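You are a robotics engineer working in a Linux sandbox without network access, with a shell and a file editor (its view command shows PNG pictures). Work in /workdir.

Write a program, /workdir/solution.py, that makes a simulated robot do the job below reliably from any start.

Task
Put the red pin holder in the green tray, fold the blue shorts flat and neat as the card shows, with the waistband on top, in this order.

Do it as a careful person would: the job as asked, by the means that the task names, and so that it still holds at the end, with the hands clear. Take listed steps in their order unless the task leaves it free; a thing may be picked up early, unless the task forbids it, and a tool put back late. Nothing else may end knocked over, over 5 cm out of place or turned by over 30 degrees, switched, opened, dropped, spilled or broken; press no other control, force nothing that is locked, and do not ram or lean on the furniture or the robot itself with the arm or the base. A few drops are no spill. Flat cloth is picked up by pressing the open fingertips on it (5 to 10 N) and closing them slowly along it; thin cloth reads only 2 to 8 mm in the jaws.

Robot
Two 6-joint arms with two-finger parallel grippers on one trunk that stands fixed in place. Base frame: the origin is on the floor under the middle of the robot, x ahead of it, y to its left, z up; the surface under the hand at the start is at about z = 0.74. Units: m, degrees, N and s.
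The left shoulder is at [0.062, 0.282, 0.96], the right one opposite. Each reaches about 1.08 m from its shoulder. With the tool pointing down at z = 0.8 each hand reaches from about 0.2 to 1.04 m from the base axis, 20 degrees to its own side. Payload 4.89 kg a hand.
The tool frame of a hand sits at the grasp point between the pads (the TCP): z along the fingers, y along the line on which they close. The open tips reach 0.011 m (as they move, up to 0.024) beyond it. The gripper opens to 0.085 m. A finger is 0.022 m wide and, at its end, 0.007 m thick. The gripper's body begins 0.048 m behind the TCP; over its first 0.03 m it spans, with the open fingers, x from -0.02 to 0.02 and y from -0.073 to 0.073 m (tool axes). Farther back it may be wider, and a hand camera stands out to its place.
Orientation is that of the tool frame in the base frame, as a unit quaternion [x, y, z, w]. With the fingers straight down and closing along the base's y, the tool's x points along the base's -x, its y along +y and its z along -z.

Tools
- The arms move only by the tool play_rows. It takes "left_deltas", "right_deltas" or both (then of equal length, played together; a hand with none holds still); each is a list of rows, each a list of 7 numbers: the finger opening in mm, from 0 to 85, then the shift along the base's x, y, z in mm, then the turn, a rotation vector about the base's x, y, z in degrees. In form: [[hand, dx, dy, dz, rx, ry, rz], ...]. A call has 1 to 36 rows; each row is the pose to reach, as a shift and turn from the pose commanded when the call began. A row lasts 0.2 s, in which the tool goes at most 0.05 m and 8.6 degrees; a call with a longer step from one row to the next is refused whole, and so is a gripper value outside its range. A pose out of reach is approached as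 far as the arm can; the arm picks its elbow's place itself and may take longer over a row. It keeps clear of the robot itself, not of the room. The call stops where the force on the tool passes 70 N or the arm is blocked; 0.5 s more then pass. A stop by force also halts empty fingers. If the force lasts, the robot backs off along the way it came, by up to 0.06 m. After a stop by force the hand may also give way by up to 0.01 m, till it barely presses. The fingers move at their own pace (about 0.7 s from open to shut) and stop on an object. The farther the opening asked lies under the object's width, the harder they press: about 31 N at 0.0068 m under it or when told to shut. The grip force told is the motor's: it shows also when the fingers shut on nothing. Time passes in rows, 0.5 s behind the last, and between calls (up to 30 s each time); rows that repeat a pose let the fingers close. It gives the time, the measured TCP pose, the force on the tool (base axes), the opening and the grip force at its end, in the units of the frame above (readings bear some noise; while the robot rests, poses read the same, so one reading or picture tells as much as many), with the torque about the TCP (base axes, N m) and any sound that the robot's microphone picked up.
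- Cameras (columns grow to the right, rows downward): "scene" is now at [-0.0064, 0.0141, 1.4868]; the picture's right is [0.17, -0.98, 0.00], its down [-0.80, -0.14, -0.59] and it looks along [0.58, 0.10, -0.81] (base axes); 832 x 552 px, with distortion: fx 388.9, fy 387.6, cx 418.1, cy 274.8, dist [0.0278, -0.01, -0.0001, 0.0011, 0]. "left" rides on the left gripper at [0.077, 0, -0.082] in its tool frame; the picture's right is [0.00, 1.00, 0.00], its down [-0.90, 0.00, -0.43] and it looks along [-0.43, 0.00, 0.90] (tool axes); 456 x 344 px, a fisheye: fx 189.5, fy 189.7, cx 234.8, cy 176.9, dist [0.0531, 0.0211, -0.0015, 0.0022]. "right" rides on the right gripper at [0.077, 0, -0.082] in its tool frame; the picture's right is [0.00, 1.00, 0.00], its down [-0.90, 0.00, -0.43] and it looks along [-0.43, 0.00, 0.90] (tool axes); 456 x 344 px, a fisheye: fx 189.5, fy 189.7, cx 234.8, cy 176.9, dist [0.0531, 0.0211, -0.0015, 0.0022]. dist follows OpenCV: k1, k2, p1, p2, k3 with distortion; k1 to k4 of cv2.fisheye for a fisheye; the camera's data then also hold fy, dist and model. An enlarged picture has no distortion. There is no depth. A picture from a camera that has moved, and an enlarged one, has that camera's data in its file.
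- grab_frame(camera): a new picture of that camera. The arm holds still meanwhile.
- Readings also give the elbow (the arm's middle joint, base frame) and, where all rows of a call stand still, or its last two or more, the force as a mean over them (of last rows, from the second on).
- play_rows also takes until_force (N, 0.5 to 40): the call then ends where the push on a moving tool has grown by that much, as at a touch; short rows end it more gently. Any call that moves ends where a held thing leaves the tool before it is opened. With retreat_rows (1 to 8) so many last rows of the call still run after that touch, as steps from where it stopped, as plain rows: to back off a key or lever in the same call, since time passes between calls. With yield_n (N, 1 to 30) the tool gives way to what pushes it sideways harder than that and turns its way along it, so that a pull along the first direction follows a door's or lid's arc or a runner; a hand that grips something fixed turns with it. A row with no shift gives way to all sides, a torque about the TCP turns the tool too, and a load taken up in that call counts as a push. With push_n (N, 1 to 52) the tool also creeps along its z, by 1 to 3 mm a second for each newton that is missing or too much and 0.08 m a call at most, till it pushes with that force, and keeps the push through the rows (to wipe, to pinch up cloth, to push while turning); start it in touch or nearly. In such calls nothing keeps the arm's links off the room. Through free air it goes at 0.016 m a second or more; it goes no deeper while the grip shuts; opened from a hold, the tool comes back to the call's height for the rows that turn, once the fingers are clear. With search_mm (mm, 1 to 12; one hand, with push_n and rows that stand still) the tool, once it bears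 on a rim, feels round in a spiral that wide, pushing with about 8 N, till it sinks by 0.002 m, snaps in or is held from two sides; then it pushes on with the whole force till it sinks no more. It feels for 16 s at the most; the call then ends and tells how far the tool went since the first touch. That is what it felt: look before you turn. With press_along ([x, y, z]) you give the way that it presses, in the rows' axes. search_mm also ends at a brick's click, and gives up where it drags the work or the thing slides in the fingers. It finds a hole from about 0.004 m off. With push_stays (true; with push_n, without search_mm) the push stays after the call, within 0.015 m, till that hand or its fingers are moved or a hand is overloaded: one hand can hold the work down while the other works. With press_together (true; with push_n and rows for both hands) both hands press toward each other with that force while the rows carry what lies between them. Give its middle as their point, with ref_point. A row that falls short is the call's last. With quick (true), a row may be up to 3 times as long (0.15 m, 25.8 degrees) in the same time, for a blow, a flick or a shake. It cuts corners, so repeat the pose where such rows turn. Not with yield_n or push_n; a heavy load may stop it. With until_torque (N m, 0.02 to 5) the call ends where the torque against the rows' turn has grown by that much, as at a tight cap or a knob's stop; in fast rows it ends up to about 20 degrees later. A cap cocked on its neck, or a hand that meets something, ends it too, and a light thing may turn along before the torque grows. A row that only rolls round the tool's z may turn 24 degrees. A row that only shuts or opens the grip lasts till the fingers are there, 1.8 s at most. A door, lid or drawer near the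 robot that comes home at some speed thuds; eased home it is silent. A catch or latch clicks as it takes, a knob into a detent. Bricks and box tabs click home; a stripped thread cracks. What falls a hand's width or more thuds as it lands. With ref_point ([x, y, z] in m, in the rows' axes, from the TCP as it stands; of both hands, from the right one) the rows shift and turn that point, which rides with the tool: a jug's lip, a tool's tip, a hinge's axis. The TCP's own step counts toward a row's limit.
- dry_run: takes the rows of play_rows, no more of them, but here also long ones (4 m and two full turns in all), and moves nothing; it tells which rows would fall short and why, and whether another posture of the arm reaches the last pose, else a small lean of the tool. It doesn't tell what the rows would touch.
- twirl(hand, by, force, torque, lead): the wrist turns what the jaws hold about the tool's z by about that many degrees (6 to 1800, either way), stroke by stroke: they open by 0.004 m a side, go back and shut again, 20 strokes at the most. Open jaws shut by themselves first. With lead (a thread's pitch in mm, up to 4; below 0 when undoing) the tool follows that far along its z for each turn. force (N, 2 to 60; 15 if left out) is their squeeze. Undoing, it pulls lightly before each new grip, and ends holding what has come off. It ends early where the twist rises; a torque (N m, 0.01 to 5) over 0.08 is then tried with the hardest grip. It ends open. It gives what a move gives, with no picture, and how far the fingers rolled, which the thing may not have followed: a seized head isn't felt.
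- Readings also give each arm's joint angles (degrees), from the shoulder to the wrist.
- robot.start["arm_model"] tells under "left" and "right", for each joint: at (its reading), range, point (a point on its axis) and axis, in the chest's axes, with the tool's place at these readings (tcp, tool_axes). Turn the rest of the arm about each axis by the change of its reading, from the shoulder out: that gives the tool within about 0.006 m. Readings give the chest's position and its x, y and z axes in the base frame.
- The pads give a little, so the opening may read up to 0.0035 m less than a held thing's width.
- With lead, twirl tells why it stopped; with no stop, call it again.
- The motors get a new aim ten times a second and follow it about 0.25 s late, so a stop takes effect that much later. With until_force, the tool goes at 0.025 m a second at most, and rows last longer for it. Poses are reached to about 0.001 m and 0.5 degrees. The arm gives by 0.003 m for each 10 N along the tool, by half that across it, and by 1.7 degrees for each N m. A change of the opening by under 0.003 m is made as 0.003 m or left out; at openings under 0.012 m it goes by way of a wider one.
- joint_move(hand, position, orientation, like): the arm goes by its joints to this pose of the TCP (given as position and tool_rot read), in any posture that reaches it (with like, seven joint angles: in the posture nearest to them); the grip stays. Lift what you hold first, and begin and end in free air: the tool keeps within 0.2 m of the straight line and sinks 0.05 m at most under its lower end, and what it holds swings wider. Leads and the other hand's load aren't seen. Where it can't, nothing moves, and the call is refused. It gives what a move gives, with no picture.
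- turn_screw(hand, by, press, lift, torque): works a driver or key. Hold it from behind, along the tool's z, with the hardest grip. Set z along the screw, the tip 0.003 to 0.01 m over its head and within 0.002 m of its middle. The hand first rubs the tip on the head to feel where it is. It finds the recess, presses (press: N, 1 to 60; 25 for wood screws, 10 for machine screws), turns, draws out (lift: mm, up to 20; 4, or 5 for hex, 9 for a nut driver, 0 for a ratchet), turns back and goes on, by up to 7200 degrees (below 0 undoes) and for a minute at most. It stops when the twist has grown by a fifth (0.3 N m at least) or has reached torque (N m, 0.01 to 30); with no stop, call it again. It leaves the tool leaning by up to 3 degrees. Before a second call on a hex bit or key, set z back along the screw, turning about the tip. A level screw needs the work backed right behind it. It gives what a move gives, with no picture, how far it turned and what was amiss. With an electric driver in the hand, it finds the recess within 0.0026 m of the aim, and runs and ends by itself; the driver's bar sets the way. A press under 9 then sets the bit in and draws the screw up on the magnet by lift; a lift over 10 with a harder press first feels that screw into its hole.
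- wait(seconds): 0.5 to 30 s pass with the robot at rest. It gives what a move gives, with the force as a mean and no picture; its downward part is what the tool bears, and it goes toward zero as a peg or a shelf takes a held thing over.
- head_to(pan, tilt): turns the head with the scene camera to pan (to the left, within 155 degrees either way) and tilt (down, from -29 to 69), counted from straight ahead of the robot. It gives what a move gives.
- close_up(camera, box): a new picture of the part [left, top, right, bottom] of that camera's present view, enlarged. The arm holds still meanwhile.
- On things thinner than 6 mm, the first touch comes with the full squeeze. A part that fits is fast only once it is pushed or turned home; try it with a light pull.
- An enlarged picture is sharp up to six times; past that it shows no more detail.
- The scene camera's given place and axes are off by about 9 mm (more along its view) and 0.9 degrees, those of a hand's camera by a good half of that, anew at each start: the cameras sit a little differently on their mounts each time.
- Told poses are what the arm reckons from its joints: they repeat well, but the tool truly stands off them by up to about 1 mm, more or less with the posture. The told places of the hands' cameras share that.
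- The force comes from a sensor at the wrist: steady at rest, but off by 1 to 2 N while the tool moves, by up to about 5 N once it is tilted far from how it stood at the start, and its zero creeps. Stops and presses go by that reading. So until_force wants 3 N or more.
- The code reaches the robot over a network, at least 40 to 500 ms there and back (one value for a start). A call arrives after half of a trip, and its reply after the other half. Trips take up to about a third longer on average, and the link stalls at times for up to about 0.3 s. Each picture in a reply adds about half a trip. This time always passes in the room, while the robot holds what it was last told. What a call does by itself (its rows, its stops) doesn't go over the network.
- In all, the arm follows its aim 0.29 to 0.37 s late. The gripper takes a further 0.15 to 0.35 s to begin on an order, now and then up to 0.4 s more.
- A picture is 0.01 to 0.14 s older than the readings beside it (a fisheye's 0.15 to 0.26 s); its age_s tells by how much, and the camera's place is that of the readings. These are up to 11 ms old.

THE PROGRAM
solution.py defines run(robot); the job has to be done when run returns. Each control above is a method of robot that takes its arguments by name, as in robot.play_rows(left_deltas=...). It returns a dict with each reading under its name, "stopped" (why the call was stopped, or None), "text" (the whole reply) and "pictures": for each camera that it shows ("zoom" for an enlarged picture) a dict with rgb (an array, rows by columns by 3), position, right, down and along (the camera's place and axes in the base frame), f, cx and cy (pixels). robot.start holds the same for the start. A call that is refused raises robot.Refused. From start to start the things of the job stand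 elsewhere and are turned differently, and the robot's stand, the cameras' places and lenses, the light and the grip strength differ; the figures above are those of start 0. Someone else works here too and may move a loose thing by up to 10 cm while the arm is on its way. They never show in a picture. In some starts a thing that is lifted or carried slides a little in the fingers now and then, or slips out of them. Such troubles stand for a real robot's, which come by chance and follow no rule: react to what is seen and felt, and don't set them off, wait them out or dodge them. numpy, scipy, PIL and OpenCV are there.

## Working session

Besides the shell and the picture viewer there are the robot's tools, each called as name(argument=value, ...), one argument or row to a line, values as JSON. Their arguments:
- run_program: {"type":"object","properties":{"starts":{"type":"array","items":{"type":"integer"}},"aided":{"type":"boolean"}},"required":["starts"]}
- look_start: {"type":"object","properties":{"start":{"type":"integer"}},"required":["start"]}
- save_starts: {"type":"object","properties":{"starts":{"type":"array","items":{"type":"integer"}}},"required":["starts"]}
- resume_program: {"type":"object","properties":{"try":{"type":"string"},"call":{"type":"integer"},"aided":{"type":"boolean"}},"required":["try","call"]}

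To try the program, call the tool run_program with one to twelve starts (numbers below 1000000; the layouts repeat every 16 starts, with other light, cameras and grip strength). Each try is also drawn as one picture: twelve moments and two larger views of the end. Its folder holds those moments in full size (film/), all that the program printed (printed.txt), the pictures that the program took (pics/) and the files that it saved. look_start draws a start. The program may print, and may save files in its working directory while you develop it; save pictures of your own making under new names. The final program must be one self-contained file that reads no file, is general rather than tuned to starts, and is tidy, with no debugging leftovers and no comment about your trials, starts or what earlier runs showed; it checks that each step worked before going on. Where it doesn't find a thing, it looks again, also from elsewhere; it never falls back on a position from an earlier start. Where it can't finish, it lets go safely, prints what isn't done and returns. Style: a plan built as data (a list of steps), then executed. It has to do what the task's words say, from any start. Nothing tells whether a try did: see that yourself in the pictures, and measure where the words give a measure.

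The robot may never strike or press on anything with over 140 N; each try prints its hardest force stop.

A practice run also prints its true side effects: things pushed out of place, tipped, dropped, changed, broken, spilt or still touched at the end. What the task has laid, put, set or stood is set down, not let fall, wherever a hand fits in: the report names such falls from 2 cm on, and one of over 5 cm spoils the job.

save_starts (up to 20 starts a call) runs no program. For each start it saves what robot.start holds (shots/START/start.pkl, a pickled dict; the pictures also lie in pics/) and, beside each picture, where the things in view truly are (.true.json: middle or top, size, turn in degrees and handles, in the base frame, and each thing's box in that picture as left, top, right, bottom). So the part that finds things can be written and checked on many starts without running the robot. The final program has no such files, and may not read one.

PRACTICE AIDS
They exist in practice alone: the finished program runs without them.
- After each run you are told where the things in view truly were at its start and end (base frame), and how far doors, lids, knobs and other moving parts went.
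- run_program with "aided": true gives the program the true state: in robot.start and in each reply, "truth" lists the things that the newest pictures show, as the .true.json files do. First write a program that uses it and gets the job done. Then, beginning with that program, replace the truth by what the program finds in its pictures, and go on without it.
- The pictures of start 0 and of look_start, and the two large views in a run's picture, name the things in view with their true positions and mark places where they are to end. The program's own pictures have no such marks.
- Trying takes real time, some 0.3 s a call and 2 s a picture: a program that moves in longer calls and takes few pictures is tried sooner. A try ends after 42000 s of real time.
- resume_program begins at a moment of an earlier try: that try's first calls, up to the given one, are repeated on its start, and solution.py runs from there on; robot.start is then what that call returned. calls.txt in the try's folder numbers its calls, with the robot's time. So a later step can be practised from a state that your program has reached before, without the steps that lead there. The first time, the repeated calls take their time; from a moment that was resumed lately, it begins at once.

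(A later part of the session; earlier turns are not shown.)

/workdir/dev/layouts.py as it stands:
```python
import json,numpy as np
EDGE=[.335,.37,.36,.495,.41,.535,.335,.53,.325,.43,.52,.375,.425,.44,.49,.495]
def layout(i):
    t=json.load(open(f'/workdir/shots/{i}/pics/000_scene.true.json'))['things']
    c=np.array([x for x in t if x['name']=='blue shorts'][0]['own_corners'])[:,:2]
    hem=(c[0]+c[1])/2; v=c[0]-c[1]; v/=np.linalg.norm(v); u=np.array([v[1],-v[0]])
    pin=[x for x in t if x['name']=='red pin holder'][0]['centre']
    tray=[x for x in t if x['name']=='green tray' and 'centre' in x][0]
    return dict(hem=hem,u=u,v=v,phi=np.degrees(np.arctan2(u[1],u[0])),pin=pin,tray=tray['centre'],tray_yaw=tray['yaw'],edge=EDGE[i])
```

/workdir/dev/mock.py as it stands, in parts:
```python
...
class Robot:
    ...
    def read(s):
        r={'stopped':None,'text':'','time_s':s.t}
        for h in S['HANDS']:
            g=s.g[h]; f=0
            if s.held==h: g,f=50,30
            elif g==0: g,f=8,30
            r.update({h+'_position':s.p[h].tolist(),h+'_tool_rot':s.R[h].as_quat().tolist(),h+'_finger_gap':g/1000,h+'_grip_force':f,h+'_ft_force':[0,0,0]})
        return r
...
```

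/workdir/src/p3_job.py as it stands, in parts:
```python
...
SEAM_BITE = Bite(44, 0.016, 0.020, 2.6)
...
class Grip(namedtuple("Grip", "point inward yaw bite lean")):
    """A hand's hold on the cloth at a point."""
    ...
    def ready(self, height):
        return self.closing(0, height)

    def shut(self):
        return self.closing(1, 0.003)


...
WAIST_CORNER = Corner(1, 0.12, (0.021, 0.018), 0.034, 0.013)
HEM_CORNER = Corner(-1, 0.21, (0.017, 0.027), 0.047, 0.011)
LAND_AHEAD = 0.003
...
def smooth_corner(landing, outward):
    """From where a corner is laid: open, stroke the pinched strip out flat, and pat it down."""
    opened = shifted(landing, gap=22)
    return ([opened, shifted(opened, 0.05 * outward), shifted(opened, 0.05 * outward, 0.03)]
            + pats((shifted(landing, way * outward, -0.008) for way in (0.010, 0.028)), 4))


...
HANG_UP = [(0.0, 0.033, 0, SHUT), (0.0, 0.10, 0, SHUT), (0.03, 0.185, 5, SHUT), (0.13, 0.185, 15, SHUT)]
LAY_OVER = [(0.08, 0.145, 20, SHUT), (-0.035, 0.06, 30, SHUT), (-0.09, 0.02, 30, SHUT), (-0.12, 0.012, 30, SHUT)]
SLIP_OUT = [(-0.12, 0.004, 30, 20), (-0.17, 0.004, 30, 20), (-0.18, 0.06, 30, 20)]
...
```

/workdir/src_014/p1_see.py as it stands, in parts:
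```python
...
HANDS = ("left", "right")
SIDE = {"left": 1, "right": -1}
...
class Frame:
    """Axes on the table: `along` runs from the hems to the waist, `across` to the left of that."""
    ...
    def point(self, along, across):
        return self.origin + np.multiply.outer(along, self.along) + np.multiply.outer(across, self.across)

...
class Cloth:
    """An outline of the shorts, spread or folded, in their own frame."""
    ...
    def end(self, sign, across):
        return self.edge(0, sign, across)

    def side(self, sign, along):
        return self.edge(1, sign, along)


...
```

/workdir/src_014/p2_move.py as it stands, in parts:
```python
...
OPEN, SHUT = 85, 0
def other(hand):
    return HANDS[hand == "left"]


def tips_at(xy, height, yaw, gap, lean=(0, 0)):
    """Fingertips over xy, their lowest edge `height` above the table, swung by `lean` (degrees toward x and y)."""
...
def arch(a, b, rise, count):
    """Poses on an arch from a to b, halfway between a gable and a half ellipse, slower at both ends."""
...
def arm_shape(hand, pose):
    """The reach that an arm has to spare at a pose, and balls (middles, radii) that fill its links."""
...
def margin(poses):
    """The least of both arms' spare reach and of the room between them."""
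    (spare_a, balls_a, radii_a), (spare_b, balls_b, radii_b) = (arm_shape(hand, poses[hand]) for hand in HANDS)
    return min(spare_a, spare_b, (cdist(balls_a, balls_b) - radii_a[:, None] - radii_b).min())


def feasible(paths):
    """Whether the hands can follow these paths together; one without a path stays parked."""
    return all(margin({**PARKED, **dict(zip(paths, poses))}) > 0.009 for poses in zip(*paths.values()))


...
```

View /workdir/runs/015_start197/film.png

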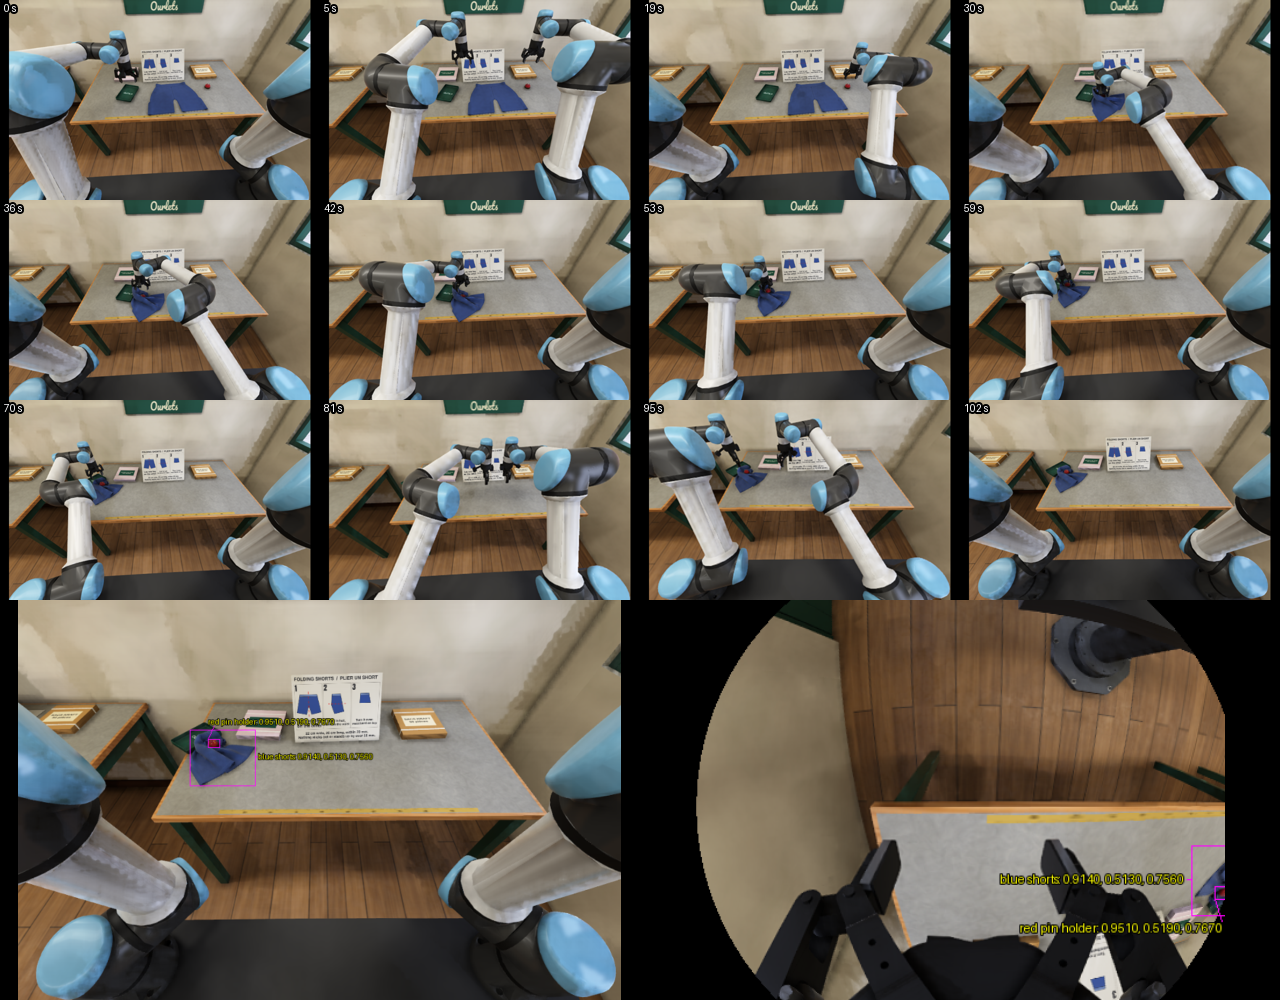

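```bash
cd /workdir; sed -n '/== put/,/== bring/p' runs/015_start197/log.txt | cut -c1-220; for s in 165 181 213; do sed -n '/== put/,/== bring/p' runs/015_start$s/log.txt | cut -c1-220 | head -8; done
```

```text
== put the pin holder in the tray
move_pin_holder>pick_pin_holder>travel>move t=17.9 real 46 | l [0.419, 0.64, 1.0505] F[0.7, 0.1, -0.5] g85.2/0 | r [0.8747, -0.4869, 0.854] F[-0.1, 1.7, -0.4] g85.2/0 
move_pin_holder>pick_pin_holder>move t=20.3 real 54 | r [0.8773, -0.4883, 0.8101] F[-0.5, 1.1, -0.2] g74.5/0 
move_pin_holder>pick_pin_holder>feel_down t=23.2 real 60 | r [0.877, -0.4887, 0.7639] F[0.3, 1.0, 0.7] g74.5/0 
move_pin_holder>pick_pin_holder>move t=24.8 real 63 | r [0.8771, -0.4887, 0.7642] F[0.2, 1.2, 1.5] g49.6/43 
move_pin_holder>move t=29.9 real 121 | r [0.7601, 0.1199, 0.7816] F[0.2, -0.5, -0.2] g49.1/42 
    T [[0.511, 0.136, 0.74], [0.816, -0.07, 0.745], [0.786, 0.073, 0.745], [0.869, 0.173, 0.748]] neck [0.875, 0.162, 0.755] top 0.806
move_pin_holder>feel_down t=31.3 real 154 | r [0.7601, 0.1198, 0.7811] F[-0.4, -0.5, 0.4] g49.1/42 ["stopped in row 3 (right hand): the force on the tool changed by as much as was asked; the commanded pose now lies on th
    T [[0.511, 0.136, 0.74], [0.816, -0.07, 0.745], [0.786, 0.073, 0.745], [0.869, 0.173, 0.748]] neck [0.875, 0.162, 0.755] top 0.806
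move_pin_holder>feel_down t=32.5 real 186 | r [0.7604, 0.1198, 0.7813] F[-0.7, -0.3, 1.3] g49.1/43 ["stopped in row 3 (right hand): the force on the tool changed by as much as was asked; the commanded pose now lies on th
    T [[0.511, 0.136, 0.74], [0.816, -0.07, 0.745], [0.786, 0.073, 0.745], [0.869, 0.173, 0.748]] neck [0.876, 0.162, 0.755] top 0.806
move_pin_holder>move t=35.0 real 244 | r [0.7601, 0.1199, 0.854] F[-0.3, 0.3, 0.2] g85.2/0 
    T [[0.51, 0.137, 0.74], [0.816, -0.066, 0.745], [0.784, 0.076, 0.747], [0.868, 0.173, 0.749]] neck [0.874, 0.162, 0.755] top 0.809
move_pin_holder>pick_pin_holder>travel>move t=41.7 real 273 | l [0.7667, 0.1187, 0.8547] F[0.3, 0.0, -0.2] g85.2/0 | r [0.4196, -0.6387, 1.051] F[0.2, 0.1, -0.1] g85.2/0 
move_pin_holder>pick_pin_holder>move t=44.8 real 311 | l [0.7645, 0.12, 0.8091] F[0.4, 0.2, 0.4] g74.5/0 
    T [[0.51, 0.137, 0.74], [0.816, -0.066, 0.745], [0.784, 0.076, 0.746], [0.868, 0.173, 0.749]] neck [0.874, 0.162, 0.755] top 0.808
move_pin_holder>pick_pin_holder>feel_down t=47.8 real 407 | l [0.7661, 0.1211, 0.7712] F[0.7, -0.8, 2.5] g75.1/1 ["stopped in row 10 (left hand): the force on the tool changed by as much as was asked; the commanded pose 
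    T [[0.51, 0.138, 0.739], [0.815, -0.067, 0.744], [0.786, 0.074, 0.741], [0.866, 0.175, 0.749]] neck [0.873, 0.166, 0.755] top 0.809
move_pin_holder>pick_pin_holder>move t=50.1 real 479 | l [0.7672, 0.1202, 0.7753] F[1.6, -0.9, 10.3] g48.8/39 
    T [[0.509, 0.141, 0.739], [0.814, -0.062, 0.743], [0.781, 0.078, 0.743], [0.866, 0.175, 0.748]] neck [0.873, 0.166, 0.753] top 0.811
move_pin_holder>bring_over_tray>move t=52.8 real 555 | l [0.8323, 0.2612, 0.7955] F[0.4, -1.0, -0.7] g49.1/38 
    T [[0.568, 0.256, 0.745], [0.851, 0.054, 0.745], [0.823, 0.207, 0.766], [0.916, 0.274, 0.748]] neck [0.924, 0.261, 0.759] top 0.803
    drift [0.052 0.104]
move_pin_holder>bring_over_tray>move t=55.7 real 638 | l [0.8866, 0.3648, 0.7999] F[0.2, -1.2, -0.4] g49.1/37 
    T [[0.624, 0.336, 0.745], [0.892, 0.153, 0.745], [0.874, 0.312, 0.777], [0.962, 0.368, 0.748]] neck [0.972, 0.354, 0.761] top 0.8
    drift [0.04 0.1 ]
move_pin_holder>bring_over_tray>move t=58.6 real 716 | l [0.9263, 0.4648, 0.8007] F[0.0, -1.1, -0.9] g49.1/38 
    T [[0.665, 0.431, 0.745], [0.933, 0.253, 0.745], [0.912, 0.415, 0.783], [0.997, 0.456, 0.748]] neck [1.005, 0.442, 0.76] top 0.802
    drift [0.036 0.072]
move_pin_holder>bring_over_tray>move t=61.4 real 796 | l [0.9612, 0.5363, 0.7993] F[-0.1, -1.4, 0.8] g49.1/38 
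    T [[0.698, 0.51, 0.745], [0.96, 0.323, 0.745], [0.946, 0.488, 0.786], [1.029, 0.521, 0.748]] neck [1.036, 0.506, 0.76] top 0.802
move_pin_holder>feel_down t=63.4 real 859 | l [0.9632, 0.5363, 0.7875] F[-0.1, -1.0, 2.7] g49.1/38 ["stopped in row 6 (left hand): the force on the tool changed by as much as was asked; the commanded pose now lies on the
    T [[0.699, 0.513, 0.745], [0.96, 0.324, 0.745], [0.95, 0.486, 0.769], [1.032, 0.529, 0.747]] neck [1.041, 0.514, 0.759] top 0.8
move_pin_holder>feel_down t=65.0 real 904 | l [0.9625, 0.5356, 0.7858] F[-0.2, -1.1, 3.3] g49.1/38 ["stopped in row 4 (left hand): the force on the tool changed by as much as was asked; the commanded pose now lies on the
    T [[0.699, 0.513, 0.745], [0.961, 0.325, 0.745], [0.949, 0.485, 0.765], [1.033, 0.53, 0.747]] neck [1.041, 0.516, 0.759] top 0.8
move_pin_holder>move t=68.8 real 994 | l [0.9615, 0.5377, 0.8523] F[0.6, 0.0, -0.3] g85.2/0 
    T [[0.699, 0.513, 0.744], [0.961, 0.325, 0.744], [0.951, 0.479, 0.758], [1.032, 0.53, 0.748]] neck [1.042, 0.516, 0.761] top 0.801
    state: hem [ 0.588 -0.166] 4.2 edge 0.55 pin [0.95283107 0.52135659] true [0.951, 0.519, 0.767] tray [0.96218584 0.53661928] true [1.025, 0.626, 0.752]
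== bring the shorts within reach
== put the pin holder in the tray
move_pin_holder>pick_pin_holder>travel>move t=12.6 real 32 | l [0.4192, 0.6402, 1.0503] F[-0.2, 0.0, -0.1] g85.1/0 | r [0.8754, -0.4876, 0.8546] F[-0.1, 0.5, 0.9] g85.1/0 
move_pin_holder>pick_pin_holder>move t=14.1 real 39 | r [0.8769, -0.4874, 0.8088] F[0.0, 0.2, 0.2] g74.2/0 
move_pin_holder>pick_pin_holder>feel_down t=16.7 real 43 | r [0.8773, -0.4876, 0.7641] F[-1.0, 1.3, 0.4] g74.2/0 
move_pin_holder>pick_pin_holder>move t=18.0 real 47 | r [0.8773, -0.4877, 0.7643] F[-0.4, 0.4, 0.6] g49.6/36 
move_pin_holder>move t=23.0 real 64 | r [0.7504, 0.12, 0.7815] F[0.3, 0.6, -0.4] g49.6/36 
move_pin_holder>feel_down t=24.5 real 68 | r [0.7502, 0.1198, 0.7641] F[-1.9, -0.2, 4.4] g49.6/36 
move_pin_holder>move t=27.7 real 80 | r [0.7498, 0.1198, 0.8525] F[0.3, -0.2, 0.6] g85.1/0 
== put the pin holder in the tray
move_pin_holder>pick_pin_holder>travel>move t=12.8 real 41 | l [0.419, 0.6403, 1.0515] F[0.2, -0.2, 0.1] g85.1/0 | r [0.874, -0.4857, 0.8539] F[0.1, 0.9, 0.5] g85.1/0 
move_pin_holder>pick_pin_holder>move t=14.2 real 49 | r [0.8778, -0.4872, 0.8097] F[0.7, 0.6, 1.0] g74.2/0 
move_pin_holder>pick_pin_holder>feel_down t=16.8 real 56 | r [0.8773, -0.4875, 0.7644] F[0.4, 0.0, 0.3] g74.2/0 
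move_pin_holder>pick_pin_holder>move t=18.3 real 61 | r [0.8772, -0.4876, 0.7646] F[0.3, -0.6, 1.1] g49.6/28 
move_pin_holder>move t=23.4 real 77 | r [0.7595, 0.1203, 0.7818] F[0.4, 0.1, 0.2] g49.6/28 
move_pin_holder>feel_down t=24.8 real 82 | r [0.7605, 0.1202, 0.7645] F[0.3, -0.4, 4.8] g49.6/28 
move_pin_holder>move t=27.8 real 88 | r [0.7596, 0.1197, 0.8516] F[0.4, 0.2, 0.3] g85.1/0 
== put the pin holder in the tray
move_pin_holder>pick_pin_holder>travel>move t=13.3 real 31 | l [0.4197, 0.6405, 1.0504] F[-0.3, -0.3, -0.8] g85.0/0 | r [0.8749, -0.4867, 0.8537] F[-0.3, 0.3, -0.2] g85.0/0 
move_pin_holder>pick_pin_holder>move t=14.9 real 38 | r [0.8771, -0.4882, 0.8096] F[0.1, 0.4, 0.1] g74.5/0 
move_pin_holder>pick_pin_holder>feel_down t=17.7 real 46 | r [0.8769, -0.4884, 0.7641] F[0.0, 0.0, 0.5] g74.1/0 
move_pin_holder>pick_pin_holder>move t=19.5 real 51 | r [0.8769, -0.4882, 0.7642] F[0.0, 0.0, 0.4] g49.5/37 
move_pin_holder>move t=24.6 real 66 | r [0.7494, 0.1197, 0.7819] F[0.6, -0.4, -0.6] g49.5/38 
move_pin_holder>feel_down t=26.2 real 72 | r [0.7504, 0.1198, 0.7642] F[-0.3, -1.5, 3.9] g49.5/38 
move_pin_holder>move t=29.7 real 79 | r [0.7497, 0.1205, 0.8523] F[0.0, 0.1, -0.8] g85.0/0 
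```

```bash
cd /workdir; python3 dev/bite.py 015; python3 dev/res.py 015 lay,press; grep -h "    pat" runs/015_*/log.txt | awk '{printf "%s %s%s/%s/%s  ", $2,$4,$5,$7,$9; if (++n%5==0) print ""}'; sed -n '/== lay/,$p' runs/015_start165/log.txt | cut -c1-200; grep -h drift runs/01[345]*/log.txt | tr -d '[]' | awk '{d=sqrt($2*$2+$3*$3); printf "%d\n", d*1000}' | sort -n | uniq -c | tr '\n' ';'
```

```text
160 (1, 0, 0, 0)     | hem down -18,+19, 7 pinch -17, +1,10 g3.6/28 carry -18, +1,17 end  +1 z14 | waist down +21,+15,11 pinch +17, +3,10 g6.5/20 carry +16, +2,18 end  -8 z21 
161 (-1, 0, 0, 0)    | hem down -17,+17, 7 pinch -13, +0,14 g3.2/32 carry -14, -1,21 end  +2 z16 | waist down +19,+18, 7 pinch +18, +3, 9 g8.0/13 carry +17, +3,16 end  -7 z22 
165 (-1, 10, 20, 20) | hem down -18,+18, 6 pinch  -2, +1,14 g6.4/ 3 carry  -7, +1,22 end -63 z20 | waist down +21,+15, 7 pinch +20, +3, 8 g7.7/ 6 carry +22, +2,20 end  -4 z27 
166 (-1, 0, 0, 0)    | hem down -13,+21, 7 pinch -14, +2,10 g3.1/40 carry -14, +3,16 end  -2 z15 | waist down +23,+15, 7 pinch +17, -0, 9 g6.8/34 carry +17, -1,16 end -12 z23 
170 (-1, 10, 20, 20) | hem down -19,+18, 6 pinch -13, +6, 6 g5.2/ 5 carry -20, +3,17 end -10 z14 | waist down +21,+16, 6 pinch +21, +2, 9 g8.0/ 7 carry +22, +3,20 end -13 z26 
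175 (1, 0, 10, 10)   | hem down -25,+18, 5 pinch -17, +7,18 g2.8/43 carry -18, +8,27 end  +4 z13 | waist down +17,+16,11 pinch +12, +3,11 g6.4/24 carry +14, +2,21 end  -2 z20 
181 (-1, 10, 20, 20) | hem down -17,+20, 6 pinch  -6, +3, 1 g3.2/27 carry -15, +3,11 end  +9 z12 | waist down +22,+16, 7 pinch +22, +5, 6 g9.3/28 carry +26, +6,17 end  -2 z28 
186 (-1, 20, 30, 20) | hem down -16,+17, 6 pinch -15, +2,12 g3.2/32 carry -20, +2,25 end  +5 z13 | waist down +26,+15, 6 pinch +22, +2, 8 g7.6/13 carry +24, +4,19 end -13 z28 
191 (1, 0, 10, 10)   | hem down -26,+21, 6 pinch -25, +8,11 g4.4/ 4 carry -25,+10,21 end  -2 z17 | waist down +23,+16,11 pinch +18, +4,10 g5.6/11 carry +21, +3,21 end -10 z23 
207 (1, 0, 10, 10)   | hem down -22,+15, 6 pinch -16, +5, 7 g8.4/ 4 carry -19, +2,11 end -17 z19 | waist down +17,+13,11 pinch +15, +4,11 g8.4/ 5 carry +16, +3,20 end -22 z20 
213 (-1, 10, 20, 20) | hem down -19,+19, 6 pinch -13, +2, 8 g3.5/14 carry -18, +3,19 end  -9 z15 | waist down +21,+16, 7 pinch +20, +1, 9 g6.6/20 carry +22, +2,21 end  -9 z26 
160    lay   side-1 ang -1.5 hem( +8, +1) waist( -4, -8) z h 2,14 w 4,21 top 25 seen 226x370 true None t61
160    press side-1 ang +0.7 hem(-25, +5) waist( -7,-10) z h10, 5 w 9,25 top 27 hem-waist  +2 seen 224x197 true None t151
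161    lay   side+1 ang -4.3 hem(+10, +3) waist( -2, -7) z h 2,16 w 6,22 top 24 seen 227x374 true None t60
161    press side+1 ang -9.4 hem(-32, +8) waist( -8, -2) z h11, 1 w11,27 top 28 hem-waist +10 seen 223x209 true None t155
165    lay   side+1 ang -4.9 hem( +1,-63) waist( -6, -4) z h 4,20 w 6,27 top 34 seen 235x374 true None t88
166    lay   side+1 ang +6.1 hem(+11, -3) waist( -1,-12) z h 2,15 w 6,23 top 25 seen 229x372 true None t76
166    press side+1 ang -6.9 hem(-37, +8) waist( -6,-10) z h 7, 2 w 9,25 top 27 hem-waist  +6 seen 228x207 true None t166
170    lay   side+1 ang +1.7 hem( +7,-10) waist( -8,-13) z h 2,14 w 8,26 top 26 seen 235x377 true None t102
170    press side+1 ang -4.6 hem(-18,-16) waist(-14, -9) z h11, 1 w10,26 top 26 hem-waist  +2 seen 228x201 true None t204
175    lay   side-1 ang -0.4 hem(+10, +4) waist(-11, -2) z h 2,13 w 4,20 top 23 seen 227x375 true None t94
175    press side-1 ang +5.4 hem(-16, +0) waist(-20, +7) z h14, 1 w 9,22 top 26 hem-waist  -0 seen 227x195 true None t190
181    lay   side+1 ang +0.0 hem(+12, +9) waist( -6, -2) z h 2,12 w 7,28 top 28 seen 236x373 true None t100
181    press side+1 ang -2.5 hem(-35,+10) waist( -6, +4) z h 8, 3 w 8,25 top 26 hem-waist  +6 seen 223x209 true None t185
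186    lay   side+1 ang +2.0 hem(+11, +5) waist( -5,-13) z h 2,13 w 7,28 top 28 seen 232x375 true None t89
186    press side+1 ang -5.1 hem(-31, +8) waist( -7,-10) z h 7, 5 w10,26 top 28 hem-waist +11 seen 225x206 true None t178
191    lay   side-1 ang -0.1 hem( +6, -2) waist( -6,-10) z h 2,17 w 4,23 top 25 seen 225x375 true None t101
191    press side-1 ang+10.7 hem(-30, +8) waist( -6,-10) z h 8, 2 w 9,26 top 28 hem-waist  +9 seen 221x204 true None t187
207    lay   side-1 ang -0.0 hem( +8,-17) waist( -5,-22) z h 3,19 w 5,20 top 24 seen 239x376 true None t91
207    press side-1 ang +4.3 hem(-38, -7) waist( -4,-23) z h 6, 1 w11,24 top 27 hem-waist  +7 seen 222x210 true None t181
213    lay   side+1 ang -0.3 hem( +6, -9) waist( -7, -9) z h 2,15 w 7,26 top 26 seen 230x375 true None t90
213    press side+1 ang -8.5 hem(-27,-14) waist(-10, -5) z h 7, 1 w11,26 top 27 hem-waist  +6 seen 224x201 true None t183
before [11,31]/26/32  after [9,26]/16/27  long [10,25]/16/26  turned [9,25]/16/26  hard [9,25]/16/27  
before [31,13]/27/34  after [29,11]/16/29  long [27,10]/16/28  turned [27,11]/16/28  hard [27,11]/16/28  
before [31,11]/21/36  after [28,10]/13/28  long [26,9]/13/27  turned [25,9]/13/27  hard [25,9]/12/27  
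before [34,15]/24/34  after [28,11]/15/28  long [27,11]/15/27  turned [26,10]/15/26  hard [26,10]/15/26  
before [10,30]/32/34  after [9,24]/21/27  long [9,23]/21/26  turned [9,23]/21/26  hard [9,22]/21/26  
before [36,9]/27/36  after [27,9]/16/27  turned [27,8]/16/27  hard [26,8]/16/26  long [25,8]/16/26  
before [35,13]/25/35  after [29,11]/17/29  turned [27,10]/18/27  hard [27,10]/18/27  long [26,10]/18/28  
before [11,32]/26/34  after [10,28]/17/29  turned [10,26]/17/28  hard [10,26]/17/28  long [9,26]/17/28  
before [13,29]/19/35  after [11,25]/9/28  hard [11,24]/9/27  long [11,23]/9/27  turned [11,24]/8/27  
before [34,14]/27/34  after [27,11]/20/28  long [26,11]/20/27  turned [26,10]/20/27  hard [26,11]/20/27  
== lay one leg on the other
    leg fold (-1, 10, 20, 20)
    leg fold (-1, 10, 20, 20)
lay_leg_on_leg>pinch>travel>move t=66.7 real 262 | l [0.5708, -0.3492, 0.8093] F[0.2, 0.2, 0.6] g44.5/0 | r [0.8963, -0.2626, 0.8084] F[-0.2, 0.6, 1.2] g44.2/0 
    drift [0. 0.]
lay_leg_on_leg>pinch>move t=69.3 real 278 | r [0.8958, -0.2618, 0.7746] F[0.2, -0.3, 0.7] g44.2/0 | l [0.5696, -0.3494, 0.7741] F[0.1, -0.1, 0.1] g44.5/0 
lay_leg_on_leg>pinch>rub t=72.8 real 352 | r [0.8954, -0.241, 0.7682] F[-0.6, -2.8, 7.1] g7.7/6 | l [0.5702, -0.3295, 0.7686] F[1.6, -2.2, 7.2] g6.4/3 
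    T [[0.559, 0.113, 0.746], [0.568, -0.33, 0.754], [0.915, -0.244, 0.748], [0.92, 0.01, 0.751]] neck [0.919, -0.134, 0.742] top 0.762
lay_leg_on_leg>carry_cloth>move t=78.4 real 530 | r [0.8967, -0.0147, 0.7761] F[-0.4, 0.9, 1.6] g7.7/7 | l [0.5841, 0.0642, 0.7752] F[1.0, -3.3, 11.5] g3.8/36 
    T [[0.558, 0.112, 0.745], [0.577, 0.063, 0.762], [0.919, -0.017, 0.76], [0.921, 0.013, 0.75]] neck [0.921, -0.122, 0.756] top 0.773
lay_leg_on_leg t=85.2 real 705 | r [0.897, 0.0115, 0.807] F[0.0, 0.4, 0.4] g3.2/0 | l [0.5838, 0.0941, 0.7993] F[-0.3, 0.6, -0.6] g3.8/0 
    T [[0.564, 0.156, 0.744], [0.56, 0.093, 0.76], [0.91, 0.019, 0.767], [0.916, 0.023, 0.746]] neck [0.902, -0.11, 0.758] top 0.774
lay_leg_on_leg>measure_shorts>look_down_on>travel>move t=88.5 real 717 | l [0.7379, 0.0511, 0.9306] F[-0.1, 0.6, -0.5] g85.1/0 | r [0.7364, -0.1079, 0.9309] F[-0.2, 0.7, 0.7] g85.1/0 
    seen: middle [0.735 0.02 ] angle -4.9 width 0.235 length 0.374 area 0.0689
    state: hem [ 0.551 -0.127] -0.5 edge 0.5475 pin [0.83110232 0.26214838] true [0.833, 0.262, 0.762] tray [0.83180052 0.26058486] true [0.83, 0.261, 0.752]
== fold the hems to the waist and turn the waistband up
fold_in_half>pinch>travel>move t=90.4 real 727 | l [0.7451, 0.0856, 0.8046] F[0.0, -0.1, -0.3] g68.5/0 | r [0.7271, -0.0746, 0.8043] F[0.2, -0.5, 1.3] g68.5/0 
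    drift [0.004 0.   ]
fold_in_half>pinch>move t=93.0 real 775 | l [0.7449, 0.0858, 0.7685] F[-0.2, 0.5, 1.3] g68.5/1 | r [0.7264, -0.0748, 0.7691] F[0.0, 0.7, 1.1] g68.5/0 
    T [[0.565, 0.156, 0.745], [0.561, 0.094, 0.761], [0.91, 0.019, 0.766], [0.916, 0.023, 0.746]] neck [0.902, -0.11, 0.759] top 0.775
fold_in_half>pinch>rub t=103.1 real 1137 | l [0.7477, 0.0848, 0.7686] F[-1.7, 1.1, 8.0] g6.4/8 | r [0.7294, -0.0745, 0.7694] F[-1.5, 0.0, 8.0] g9.0/31 
    T [[0.596, 0.155, 0.745], [0.593, 0.091, 0.761], [0.897, -0.002, 0.766], [0.904, -0.001, 0.746]] neck [0.865, -0.128, 0.761] top 0.785
fold_in_half>pinch>rub t=106.7 real 1248 | l [0.7461, 0.0857, 0.7608] F[0.1, 0.4, 3.3] g68.5/1 
    T [[0.562, 0.131, 0.745], [0.568, 0.069, 0.761], [0.896, -0.002, 0.766], [0.904, 0.0, 0.746]] neck [0.865, -0.128, 0.761] top 0.778
fold_in_half>pinch>move t=107.6 real 1277 | l [0.7455, 0.0858, 0.7677] F[-0.1, 0.3, -0.2] g68.5/0 
    T [[0.562, 0.131, 0.745], [0.568, 0.067, 0.76], [0.896, -0.002, 0.766], [0.904, 0.0, 0.746]] neck [0.865, -0.128, 0.761] top 0.779
fold_in_half>pinch>rub t=118.6 real 1639 | l [0.7474, 0.0848, 0.7676] F[-2.7, 0.8, 9.9] g6.4/7 
    T [[0.6, 0.154, 0.744], [0.595, 0.091, 0.761], [0.892, 0.007, 0.766], [0.899, 0.009, 0.746]] neck [0.868, -0.121, 0.761] top 0.788
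fold_in_half>pinch>rub t=121.9 real 1742 | l [0.7461, 0.0862, 0.7608] F[0.4, 0.2, 3.7] g68.5/1 
    T [[0.564, 0.133, 0.745], [0.569, 0.07, 0.761], [0.892, 0.006, 0.766], [0.899, 0.008, 0.746]] neck [0.868, -0.122, 0.761] top 0.781
fold_in_half>pinch>move t=122.9 real 1769 | l [0.7456, 0.0863, 0.7668] F[0.3, 0.1, -0.4] g67.8/0 
    T [[0.564, 0.133, 0.745], [0.569, 0.068, 0.76], [0.892, 0.006, 0.766], [0.899, 0.008, 0.746]] neck [0.868, -0.122, 0.761] top 0.782
fold_in_half>pinch>rub t=132.8 real 2072 | l [0.7476, 0.0846, 0.7682] F[-1.7, 0.5, 4.6] g6.7/3 
    T [[0.605, 0.156, 0.744], [0.597, 0.093, 0.761], [0.886, 0.017, 0.766], [0.892, 0.021, 0.746]] neck [0.872, -0.112, 0.761] top 0.791
fold_in_half>pinch>rub t=135.9 real 2162 | l [0.7462, 0.0856, 0.7608] F[-0.6, 0.3, 3.9] g68.5/1 
    T [[0.568, 0.135, 0.745], [0.57, 0.071, 0.76], [0.887, 0.016, 0.766], [0.893, 0.02, 0.746]] neck [0.872, -0.113, 0.761] top 0.786
fold_in_half>pinch>move t=136.9 real 2183 | l [0.745, 0.086, 0.7674] F[-0.1, 0.2, -0.3] g67.8/0 
    T [[0.568, 0.135, 0.745], [0.57, 0.07, 0.76], [0.887, 0.016, 0.766], [0.893, 0.02, 0.746]] neck [0.872, -0.113, 0.761] top 0.787
let_go>feel_down t=138.3 real 2208 | r [0.7296, -0.0744, 0.7705] F[-1.1, -0.1, 4.9] g8.3/31 ["stopped in row 2 (right hand): the force on the tool changed by as much as was asked; the commanded pose n
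    T [[0.568, 0.135, 0.745], [0.57, 0.07, 0.76], [0.887, 0.016, 0.766], [0.893, 0.02, 0.746]] neck [0.872, -0.113, 0.761] top 0.787
let_go t=140.4 real 2236 | l [0.7451, 0.0861, 0.8301] F[-0.4, 0.3, -0.3] g85.1/0 | r [0.7292, -0.0758, 0.8282] F[0.2, -0.1, -0.1] g28.5/0 
    T [[0.568, 0.138, 0.743], [0.568, 0.074, 0.76], [0.892, 0.018, 0.766], [0.898, 0.023, 0.746]] neck [0.881, -0.112, 0.759] top 0.785
find_shorts_again>measure_shorts>look_down_on>travel>move t=142.4 real 2241 | l [0.7417, 0.0998, 0.9306] F[-0.1, 0.0, 0.0] g84.8/0 | r [0.7279, -0.0589, 0.9306] F[-0.5, -0.9, 0.9] g85.1/0 
    seen: middle [0.732 0.012] angle -2.5 width 0.235 length 0.340 area 0.0613
let_go t=143.9 real 2246 | l [0.7417, 0.0998, 0.9306] F[0.1, -0.1, 0.2] g84.8/0 | r [0.7279, -0.059, 0.9306] F[-0.6, -1.0, 1.0] g85.1/0 
find_shorts_again>measure_shorts>look_down_on>travel>move t=144.9 real 2248 | l [0.736, 0.0922, 0.9315] F[0.3, 0.2, -0.2] g84.8/0 | r [0.7292, -0.0676, 0.9309] F[-0.4, -0.2, 0.2] g85.1/0 
    seen: middle [0.732 0.012] angle -1.6 width 0.238 length 0.340 area 0.0609
let_go t=146.4 real 2253 | l [0.7358, 0.0922, 0.9313] F[-0.1, 0.5, -0.2] g85.1/0 | r [0.7292, -0.0674, 0.9309] F[-0.4, -0.4, 0.6] g85.1/0 
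find_shorts_again>measure_shorts>look_down_on>travel>move t=147.6 real 2256 | l [0.7347, 0.0912, 0.9303] F[0.4, 0.5, -0.1] g85.1/0 | r [0.7301, -0.0694, 0.9306] F[-0.1, -0.2, 0.5] g85.1/0 
    seen: middle [0.733 0.012] angle -2.7 width 0.233 length 0.340 area 0.0613
    state: hem [ 0.551 -0.127] -0.5 edge 0.5475 pin [0.83110232 0.26214838] true [0.833, 0.262, 0.762] tray [0.83180052 0.26058486] true [0.83, 0.261, 0.752]
let_go t=149.1 real 2263 | l [0.7346, 0.0911, 0.9304] F[0.2, 0.4, -0.4] g85.1/0 | r [0.73, -0.0694, 0.9306] F[-0.2, 0.0, 0.4] g85.1/0 
 t=153.0 real 2273 | l [0.4198, 0.6397, 1.0509] F[0.1, 0.0, -0.2] g84.8/0 | r [0.4198, -0.6391, 1.0511] F[-0.8, 0.1, 1.1] g85.1/0 
     62 0;     39 4;      5 5;      8 8;      1 21;      1 56;      1 80;      1 107;      1 116;
```

```bash
cd /workdir; sed -n 1,200p dev/mock.py | head -120; grep -h "state: hem" runs/01[345]*/log.txt | awk '{for(i=1;i<=NF;i++) if($i=="edge") printf "%.3f\n",$(i+1)}' | sort | uniq -c | tr '\n' ';'
```

```text
"""Offline mock: exact kinematics, flat synthetic pictures, ideal cloth."""
import sys,pickle,time,json; sys.path.insert(0,'/workdir/dev')
import numpy as np, cv2
from scipy.spatial.transform import Rotation as Rot
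from layouts import layout
S={}
exec(''.join(open('/workdir/src/'+f).read() for f in ('p1_see.py','p2_move.py','p3_job.py')),S)
class Refused(Exception): pass
SPREAD=np.array([[0,.24],[0,.03],[.143,0],[0,-.03],[0,-.24],[.25,-.19],[.365,-.146],[.365,.146],[.25,.19]])
class Robot:
    Refused=Refused
    def __init__(s,i):
        s.L=layout(i); st=pickle.load(open(f'/workdir/shots/{i}/start.pkl','rb')); s.st=st
        s.p={h:np.array(st[h+'_position']) for h in S['HANDS']}; s.R={h:Rot.from_quat(st[h+'_tool_rot']) for h in S['HANDS']}; s.g={h:85. for h in S['HANDS']}
        s.cloth=s.L['hem']+SPREAD[:,:1]*s.L['u']+SPREAD[:,1:]*s.L['v']; s.pin=np.array(s.L['pin'][:2]); s.held=None; s.t=0; s.worst=(1,); s.stage=0; s.calls=0
        s.start={**s.read(),'pictures':{c:s.pic(c) for c in ('scene','left','right')}}
    def read(s):
        r={'stopped':None,'text':'','time_s':s.t}
        for h in S['HANDS']:
            g=s.g[h]; f=0
            if s.held==h: g,f=50,30
            elif g==0: g,f=8,30
            r.update({h+'_position':s.p[h].tolist(),h+'_tool_rot':s.R[h].as_quat().tolist(),h+'_finger_gap':g/1000,h+'_grip_force':f,h+'_ft_force':[0,0,0]})
        return r
    def pic(s,c):
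        p=dict(s.st['pictures'][c]); H,W=p['rgb'].shape[:2]
        if c!='scene':
            M=s.R[c].as_matrix(); p['position']=s.p[c]+M@[0.077,0,-0.082]
            a=np.arcsin(.43); p['right']=M@[0,1,0]; p['down']=M@[-np.cos(a),0,-np.sin(a)]; p['along']=M@[-np.sin(a),0,np.cos(a)]
        p['dist']=[0]*5; u,v=np.meshgrid((np.arange(W)-p['cx'])/p['f'],(np.arange(H)-p['cy'])/p['fy'])
        if c=='scene': d=np.stack([u,v,0*u+1],-1)
        else: t=np.hypot(u,v)+1e-9; d=np.stack([u/t*np.sin(t),v/t*np.sin(t),np.cos(t)],-1)
        d=d@np.array([p['right'],p['down'],p['along']]); o=np.array(p['position'])
        img=np.zeros((H,W,3),np.uint8)
        def layer(poly,z,col):
            m=np.zeros((1400,2000),np.uint8); cv2.fillPoly(m,[np.int32(np.round((poly+[0,1])[:,::-1]*1000))],255)
            xy=o[:2]+d[...,:2]*((z-o[2])/np.minimum(d[...,2:],-1e-3))
            a=cv2.remap(m,np.float32((xy[...,1]+1)*1000),np.float32(xy[...,0]*1000),cv2.INTER_LINEAR)[...,None]/255
            img[:]=img*(1-a)+a*np.array(col)
        e=s.L['edge']; img[:]=(40,35,30)
        layer(np.array([[e,-.8],[e,.8],[1.3,.8],[1.3,-.8]]),.74,(200,120,50)); layer(np.array([[e+.015,-.78],[e+.015,.78],[1.3,.78],[1.3,-.78]]),.74,(140,140,135))
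        layer(np.array([[e+.02,-.5],[e+.02,.5],[e+.045,.5],[e+.045,-.5]]),.74,(190,160,50))
        layer(s.cloth,.745,(40,60,130)); layer(cv2.boxPoints((tuple(s.L['tray'][:2]),(.14,.2),s.L['tray_yaw'])),.755,(20,70,45))
        a=np.linspace(0,6.28,30); layer(s.pin+.022*np.c_[np.cos(a),np.sin(a)],.762,(170,20,20))
        p['rgb']=img; return p
    def grab_frame(s,camera): s.t+=.3; return {'pictures':{camera:s.pic(camera)}}
    def head_to(s,**k): print('   head_to',k)
    def play_rows(s,left_deltas=None,right_deltas=None,**kw):
        json.dumps([left_deltas,right_deltas,kw]); s.calls+=1
        D={h:np.array(d) for h,d in (('left',left_deltas),('right',right_deltas)) if d}; p0,R0=dict(s.p),dict(s.R)
        f=sys._getframe(); names=[]
        while f: names.append(f.f_code.co_name); f=f.f_back
        n=len(next(iter(D.values()))); assert n<=36; s.t+=.2*n+.8
        for i in range(n):
            for h,d in D.items():
                p=p0[h]+d[i,1:4]/1000; R=Rot.from_rotvec(d[i,4:],degrees=True)*R0[h]
                assert np.linalg.norm(p-s.p[h])<=.05 and (R*s.R[h].inv()).magnitude()<np.radians(8.6) and 0<=d[i,0]<=85,(names[:5],i)
                s.p[h],s.R[h],s.g[h]=p,R,d[i,0]
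                if 20<d[i,0]<50 and np.linalg.norm(p[:2]-s.pin)<.015 and p[2]<.78: s.held=h
                if s.held==h:
                    s.pin=(p+R.apply([0,0,.012]))[:2]
                    if d[i,0]>55: s.held=None
            m=S['margin']({h:S['Pose'](s.p[h],s.R[h],0) for h in S['HANDS']})
            s.worst=min(s.worst,(round(float(m),3),names[2:5],s.p['left'].round(2).tolist(),s.p['right'].round(2).tolist()))
        J=s.job
        if kw.get('push_n')==5:
            a=[p0[h][:2] for h in S['HANDS']]; b=[s.p[h][:2] for h in S['HANDS']]; t=np.radians(S['heading'](b[0]-b[1])-S['heading'](a[0]-a[1]))
            s.cloth=(s.cloth-np.mean(a,0))@np.array([[np.cos(t),np.sin(t)],[-np.sin(t),np.cos(t)]])+np.mean(b,0); print('   slide',(np.mean(b,0)-np.mean(a,0)).round(3),round(np.degrees(t)))
        if 'carry_cloth' in names and s.g['left']==0:
            fr=J.spread.frame
            if 'lay_leg_on_leg' in names and s.stage==0:
                s.side=np.sign(fr.local(s.p['left'][:2])[1]); s.stage=1
                s.cloth=fr.point(*(np.array([[0,.24],[0,.03],[.143,.008],[.365,.008],[.365,.146],[.25,.19]])*[1,s.side]).T); print('   fold',S['best_leg_fold'](J.spread))
            if 'fold_in_half' in names and s.p['left'][2]<.79:
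                x=fr.local(s.p['left'][:2])[0]-.02+.195; s.cloth=fr.point(*(np.array([[x-.195,.205],[x-.195,.008],[x,.008],[x,.235]])*[1,s.side]).T)
            if 'turn_over' in names and s.p['left'][2]<.79:
                x=fr.local(s.p['left'][:2])[0]+.02; s.cloth=fr.point(*(np.array([[x-.195,.235],[x-.195,.008],[x,.008],[x,.205]])*[1,s.side]).T)
        return s.read()
init=S['Job'].__init__
def init2(self,robot): init(self,robot); robot.job=self
S['Job'].__init__=init2
for i in map(int,sys.argv[1:]) if sys.argv[1:] else range(16):
    t=time.time(); r=Robot(i); print('layout',i); S['run'](r)
    print('   sim %.0f s, %d calls, cpu %.1f'%(r.t,r.calls,time.time()-t),'worst',r.worst,'x',r.cloth[:,0].min().round(3),r.cloth[:,0].max().round(3),'edge',r.L['edge'],'waist0',(r.L['hem'][0]+.365).round(3))
     16 0.345;     35 0.348;      6 0.350;     27 0.397;      6 0.400;     18 0.448;      6 0.450;      6 0.495;     18 0.498;     12 0.500;     35 0.547;     15 0.550;
```

```bash
cd /workdir; cat > dev/t_map.py <<'E'
import sys,itertools,numpy as np
S={}; exec(''.join(open('/workdir/src/'+f).read() for f in ('p1_see.py','p2_move.py','p3_job.py')),S); globals().update(S)
SP=np.array([[0,.24],[0,.03],[.143,0],[0,-.03],[0,-.24],[.25,-.19],[.335,-.148],[.365,-.146],[.365,.146],[.335,.148],[.25,.19],[0,.24]])
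pts=np.concatenate([np.linspace(a,b,80) for a,b in zip(SP,SP[1:])])
def fold(shorts,side,swap,leans,steps=7):
    frame=shorts.frame; far=HANDS[(side<0)^swap]; P={}
    for hand,corner,lean,end_lean in ((far,WAIST_CORNER,*leans[:2]),(other(far),HEM_CORNER,*leans[2:])):
        along=shorts.end(corner.end,corner.out*side)-corner.end*corner.from_end[lean>0]
        grip=Grip(frame.point(along,shorts.side(side,along)),-side*frame.across,frame.angle,SEAM_BITE,lean*frame.along)
        goal=frame.point(along+LAND_AHEAD,shorts.side(-side,along)+side*corner.inside)
        landing=tips_at(goal,corner.height,frame.angle,SHUT,end_lean*frame.along)
        rise=.43*np.linalg.norm(landing.position-grip.shut().position)
        P[hand]=[grip.ready(.045),*smooth_corner(landing,grip.inward)[1:4]]+arch(grip.shut(),landing,rise,steps)
    return feasible(P)
for x in (.45,.50,.55):
  for swap in (0,1):
    print('x',x,'swap',swap,'(side -1)')
    for c in np.arange(-.16,.21,.04):
        fr=Frame((x,c),0); sh=Cloth(fr.point(*pts.T),fr); best=None
        opts=sorted(itertools.product(range(0,41,10),range(0,51,10),range(0,31,10),range(0,31,10)),key=lambda l:10*l[2]+2*l[0]+l[1]+l[3])
        for l in opts:
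            if (not swap and l[3]) or (swap and l[2]): continue
            if fold(sh,-1,swap,l): best=l; break
        print('   %+.2f'%c,best,end='')
    print()
E
timeout 560 python3 dev/t_map.py
```

```text
x 0.45 swap 0 (side -1)
   -0.16 (0, 0, 10, 0)   -0.12 (0, 0, 0, 0)   -0.08 (0, 0, 0, 0)   -0.04 (0, 10, 0, 0)   +0.00 (0, 10, 0, 0)   +0.04 (0, 20, 0, 0)   +0.08 (0, 30, 0, 0)   +0.12 (0, 50, 0, 0)   +0.16 None   +0.20 None
x 0.45 swap 1 (side -1)
   -0.16 None   -0.12 (30, 0, 0, 0)   -0.08 (20, 0, 0, 0)   -0.04 (10, 0, 0, 0)   +0.00 (10, 0, 0, 0)   +0.04 (0, 0, 0, 0)   +0.08 (0, 0, 0, 0)   +0.12 (0, 0, 0, 0)   +0.16 (0, 10, 0, 10)   +0.20 (0, 30, 0, 30)
x 0.5 swap 0 (side -1)
   -0.16 (10, 10, 20, 0)   -0.12 (0, 10, 10, 0)   -0.08 (0, 10, 10, 0)   -0.04 (0, 20, 0, 0)   +0.00 (0, 20, 0, 0)   +0.04 (0, 30, 0, 0)   +0.08 (0, 50, 0, 0)   +0.12 None   +0.16 None   +0.20 None
x 0.5 swap 1 (side -1)
   -0.16 None   -0.12 None   -0.08 (40, 0, 0, 0)   -0.04 (30, 0, 0, 0)   +0.00 (20, 0, 0, 0)   +0.04 (10, 0, 0, 0)   +0.08 (10, 10, 0, 10)   +0.12 (0, 10, 0, 10)   +0.16 (0, 20, 0, 20)   +0.20 None
x 0.55 swap 0 (side -1)
   -0.16 (20, 30, 30, 0)   -0.12 (10, 20, 20, 0)   -0.08 (10, 20, 20, 0)   -0.04 (10, 30, 10, 0)   +0.00 (0, 40, 0, 0)   +0.04 None   +0.08 None   +0.12 None   +0.16 None   +0.20 None
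x 0.55 swap 1 (side -1)
   -0.16 None   -0.12 None   -0.08 None   -0.04 (40, 10, 0, 0)   +0.00 (30, 0, 0, 0)   +0.04 (20, 10, 0, 10)   +0.08 (20, 20, 0, 20)   +0.12 (10, 20, 0, 20)   +0.16 (10, 40, 0, 30)   +0.20 None
```

```bash
cd /workdir; cat > dev/t_map2.py <<'E'
import sys,itertools,numpy as np
S={}; exec(''.join(open('/workdir/src/'+f).read() for f in ('p1_see.py','p2_move.py','p3_job.py')),S); globals().update(S)
for x in (.45,.50,.55):
  print('x',x)
  for c in np.arange(-.16,.13,.04):
    frame=Frame((x+.185,c),-1.7)
    pts={'right':frame.point(0,.008+.018),'left':frame.point(0,.205-.018)}
    out=[]
    for ahead,h,lean,gap in [(0,.047,0,68),(0,0.003,0,0)]+HANG_UP[1:]+LAY_OVER+SLIP_OUT[1:]:
        P={hand:tips_at(pts[hand]+ahead*frame.along,h,frame.angle-90*SIDE[hand],gap,lean*frame.along) for hand in HANDS}
        out.append(round(1000*margin(P)))
    fr=Frame((x+.185,c+.1),0)
    look=margin({hand: tips_at(fr.point(0, 0.08 * SIDE[hand]), 0.18, - 90 * SIDE[hand], OPEN) for hand in HANDS})
    pat=min(arm_shape('left',tips_at((x+.21,c+a),.002,0,10))[0] for a in (0,.14))
    print('   %+.2f'%c,out,'look %.0f'%(1000*look),'pat %.0f'%(1000*pat))
E
python3 dev/t_map2.py
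```

```text
x 0.45
   -0.16 [71, 71, 71, 71, 71, 71, 71, 71, 71, 71, 71] look 70 pat 91
   -0.12 [71, 71, 71, 71, 71, 71, 71, 71, 71, 71, 71] look 70 pat 118
   -0.08 [71, 71, 71, 71, 71, 71, 71, 71, 71, 71, 71] look 70 pat 145
   -0.04 [71, 71, 71, 71, 71, 71, 71, 71, 71, 71, 71] look 70 pat 170
   +0.00 [71, 71, 71, 71, 71, 71, 71, 71, 71, 71, 71] look 70 pat 194
   +0.04 [71, 71, 71, 71, 71, 71, 71, 71, 71, 71, 71] look 70 pat 216
   +0.08 [71, 71, 71, 71, 71, 71, 71, 71, 71, 71, 71] look 70 pat 237
   +0.12 [71, 71, 71, 71, 46, 71, 71, 71, 70, 70, 70] look 70 pat 256
x 0.5
   -0.16 [71, 71, 71, 71, 71, 71, 71, 71, 71, 71, 71] look 70 pat 54
   -0.12 [71, 71, 71, 71, 71, 71, 71, 71, 71, 71, 71] look 70 pat 80
   -0.08 [71, 71, 71, 71, 71, 71, 71, 71, 71, 71, 71] look 70 pat 105
   -0.04 [71, 71, 71, 71, 71, 71, 71, 71, 71, 71, 71] look 70 pat 129
   +0.00 [71, 71, 71, 71, 71, 71, 71, 71, 71, 71, 71] look 70 pat 152
   +0.04 [71, 71, 71, 71, 57, 71, 71, 71, 71, 71, 71] look 70 pat 173
   +0.08 [71, 71, 71, 70, 33, 71, 71, 71, 71, 71, 71] look 70 pat 193
   +0.12 [71, 71, 68, 45, 9, 71, 71, 71, 71, 70, 70] look 57 pat 211
x 0.55
   -0.16 [71, 71, 71, 71, 57, 71, 71, 71, 71, 71, 71] look 70 pat 15
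   -0.12 [71, 71, 71, 71, 71, 71, 71, 71, 71, 71, 71] look 70 pat 41
   -0.08 [71, 71, 71, 71, 71, 71, 71, 71, 71, 71, 71] look 70 pat 65
   -0.04 [71, 71, 71, 71, 57, 71, 71, 71, 71, 71, 71] look 70 pat 87
   +0.00 [71, 71, 71, 71, 37, 71, 71, 71, 71, 71, 71] look 70 pat 109
   +0.04 [71, 71, 71, 55, 16, 71, 71, 71, 71, 71, 71] look 68 pat 129
   +0.08 [65, 68, 56, 32, -6, 60, 71, 71, 71, 71, 71] look 45 pat 147
   +0.12 [40, 43, 31, 8, -29, 35, 71, 71, 71, 71, 70] look 20 pat 164
```

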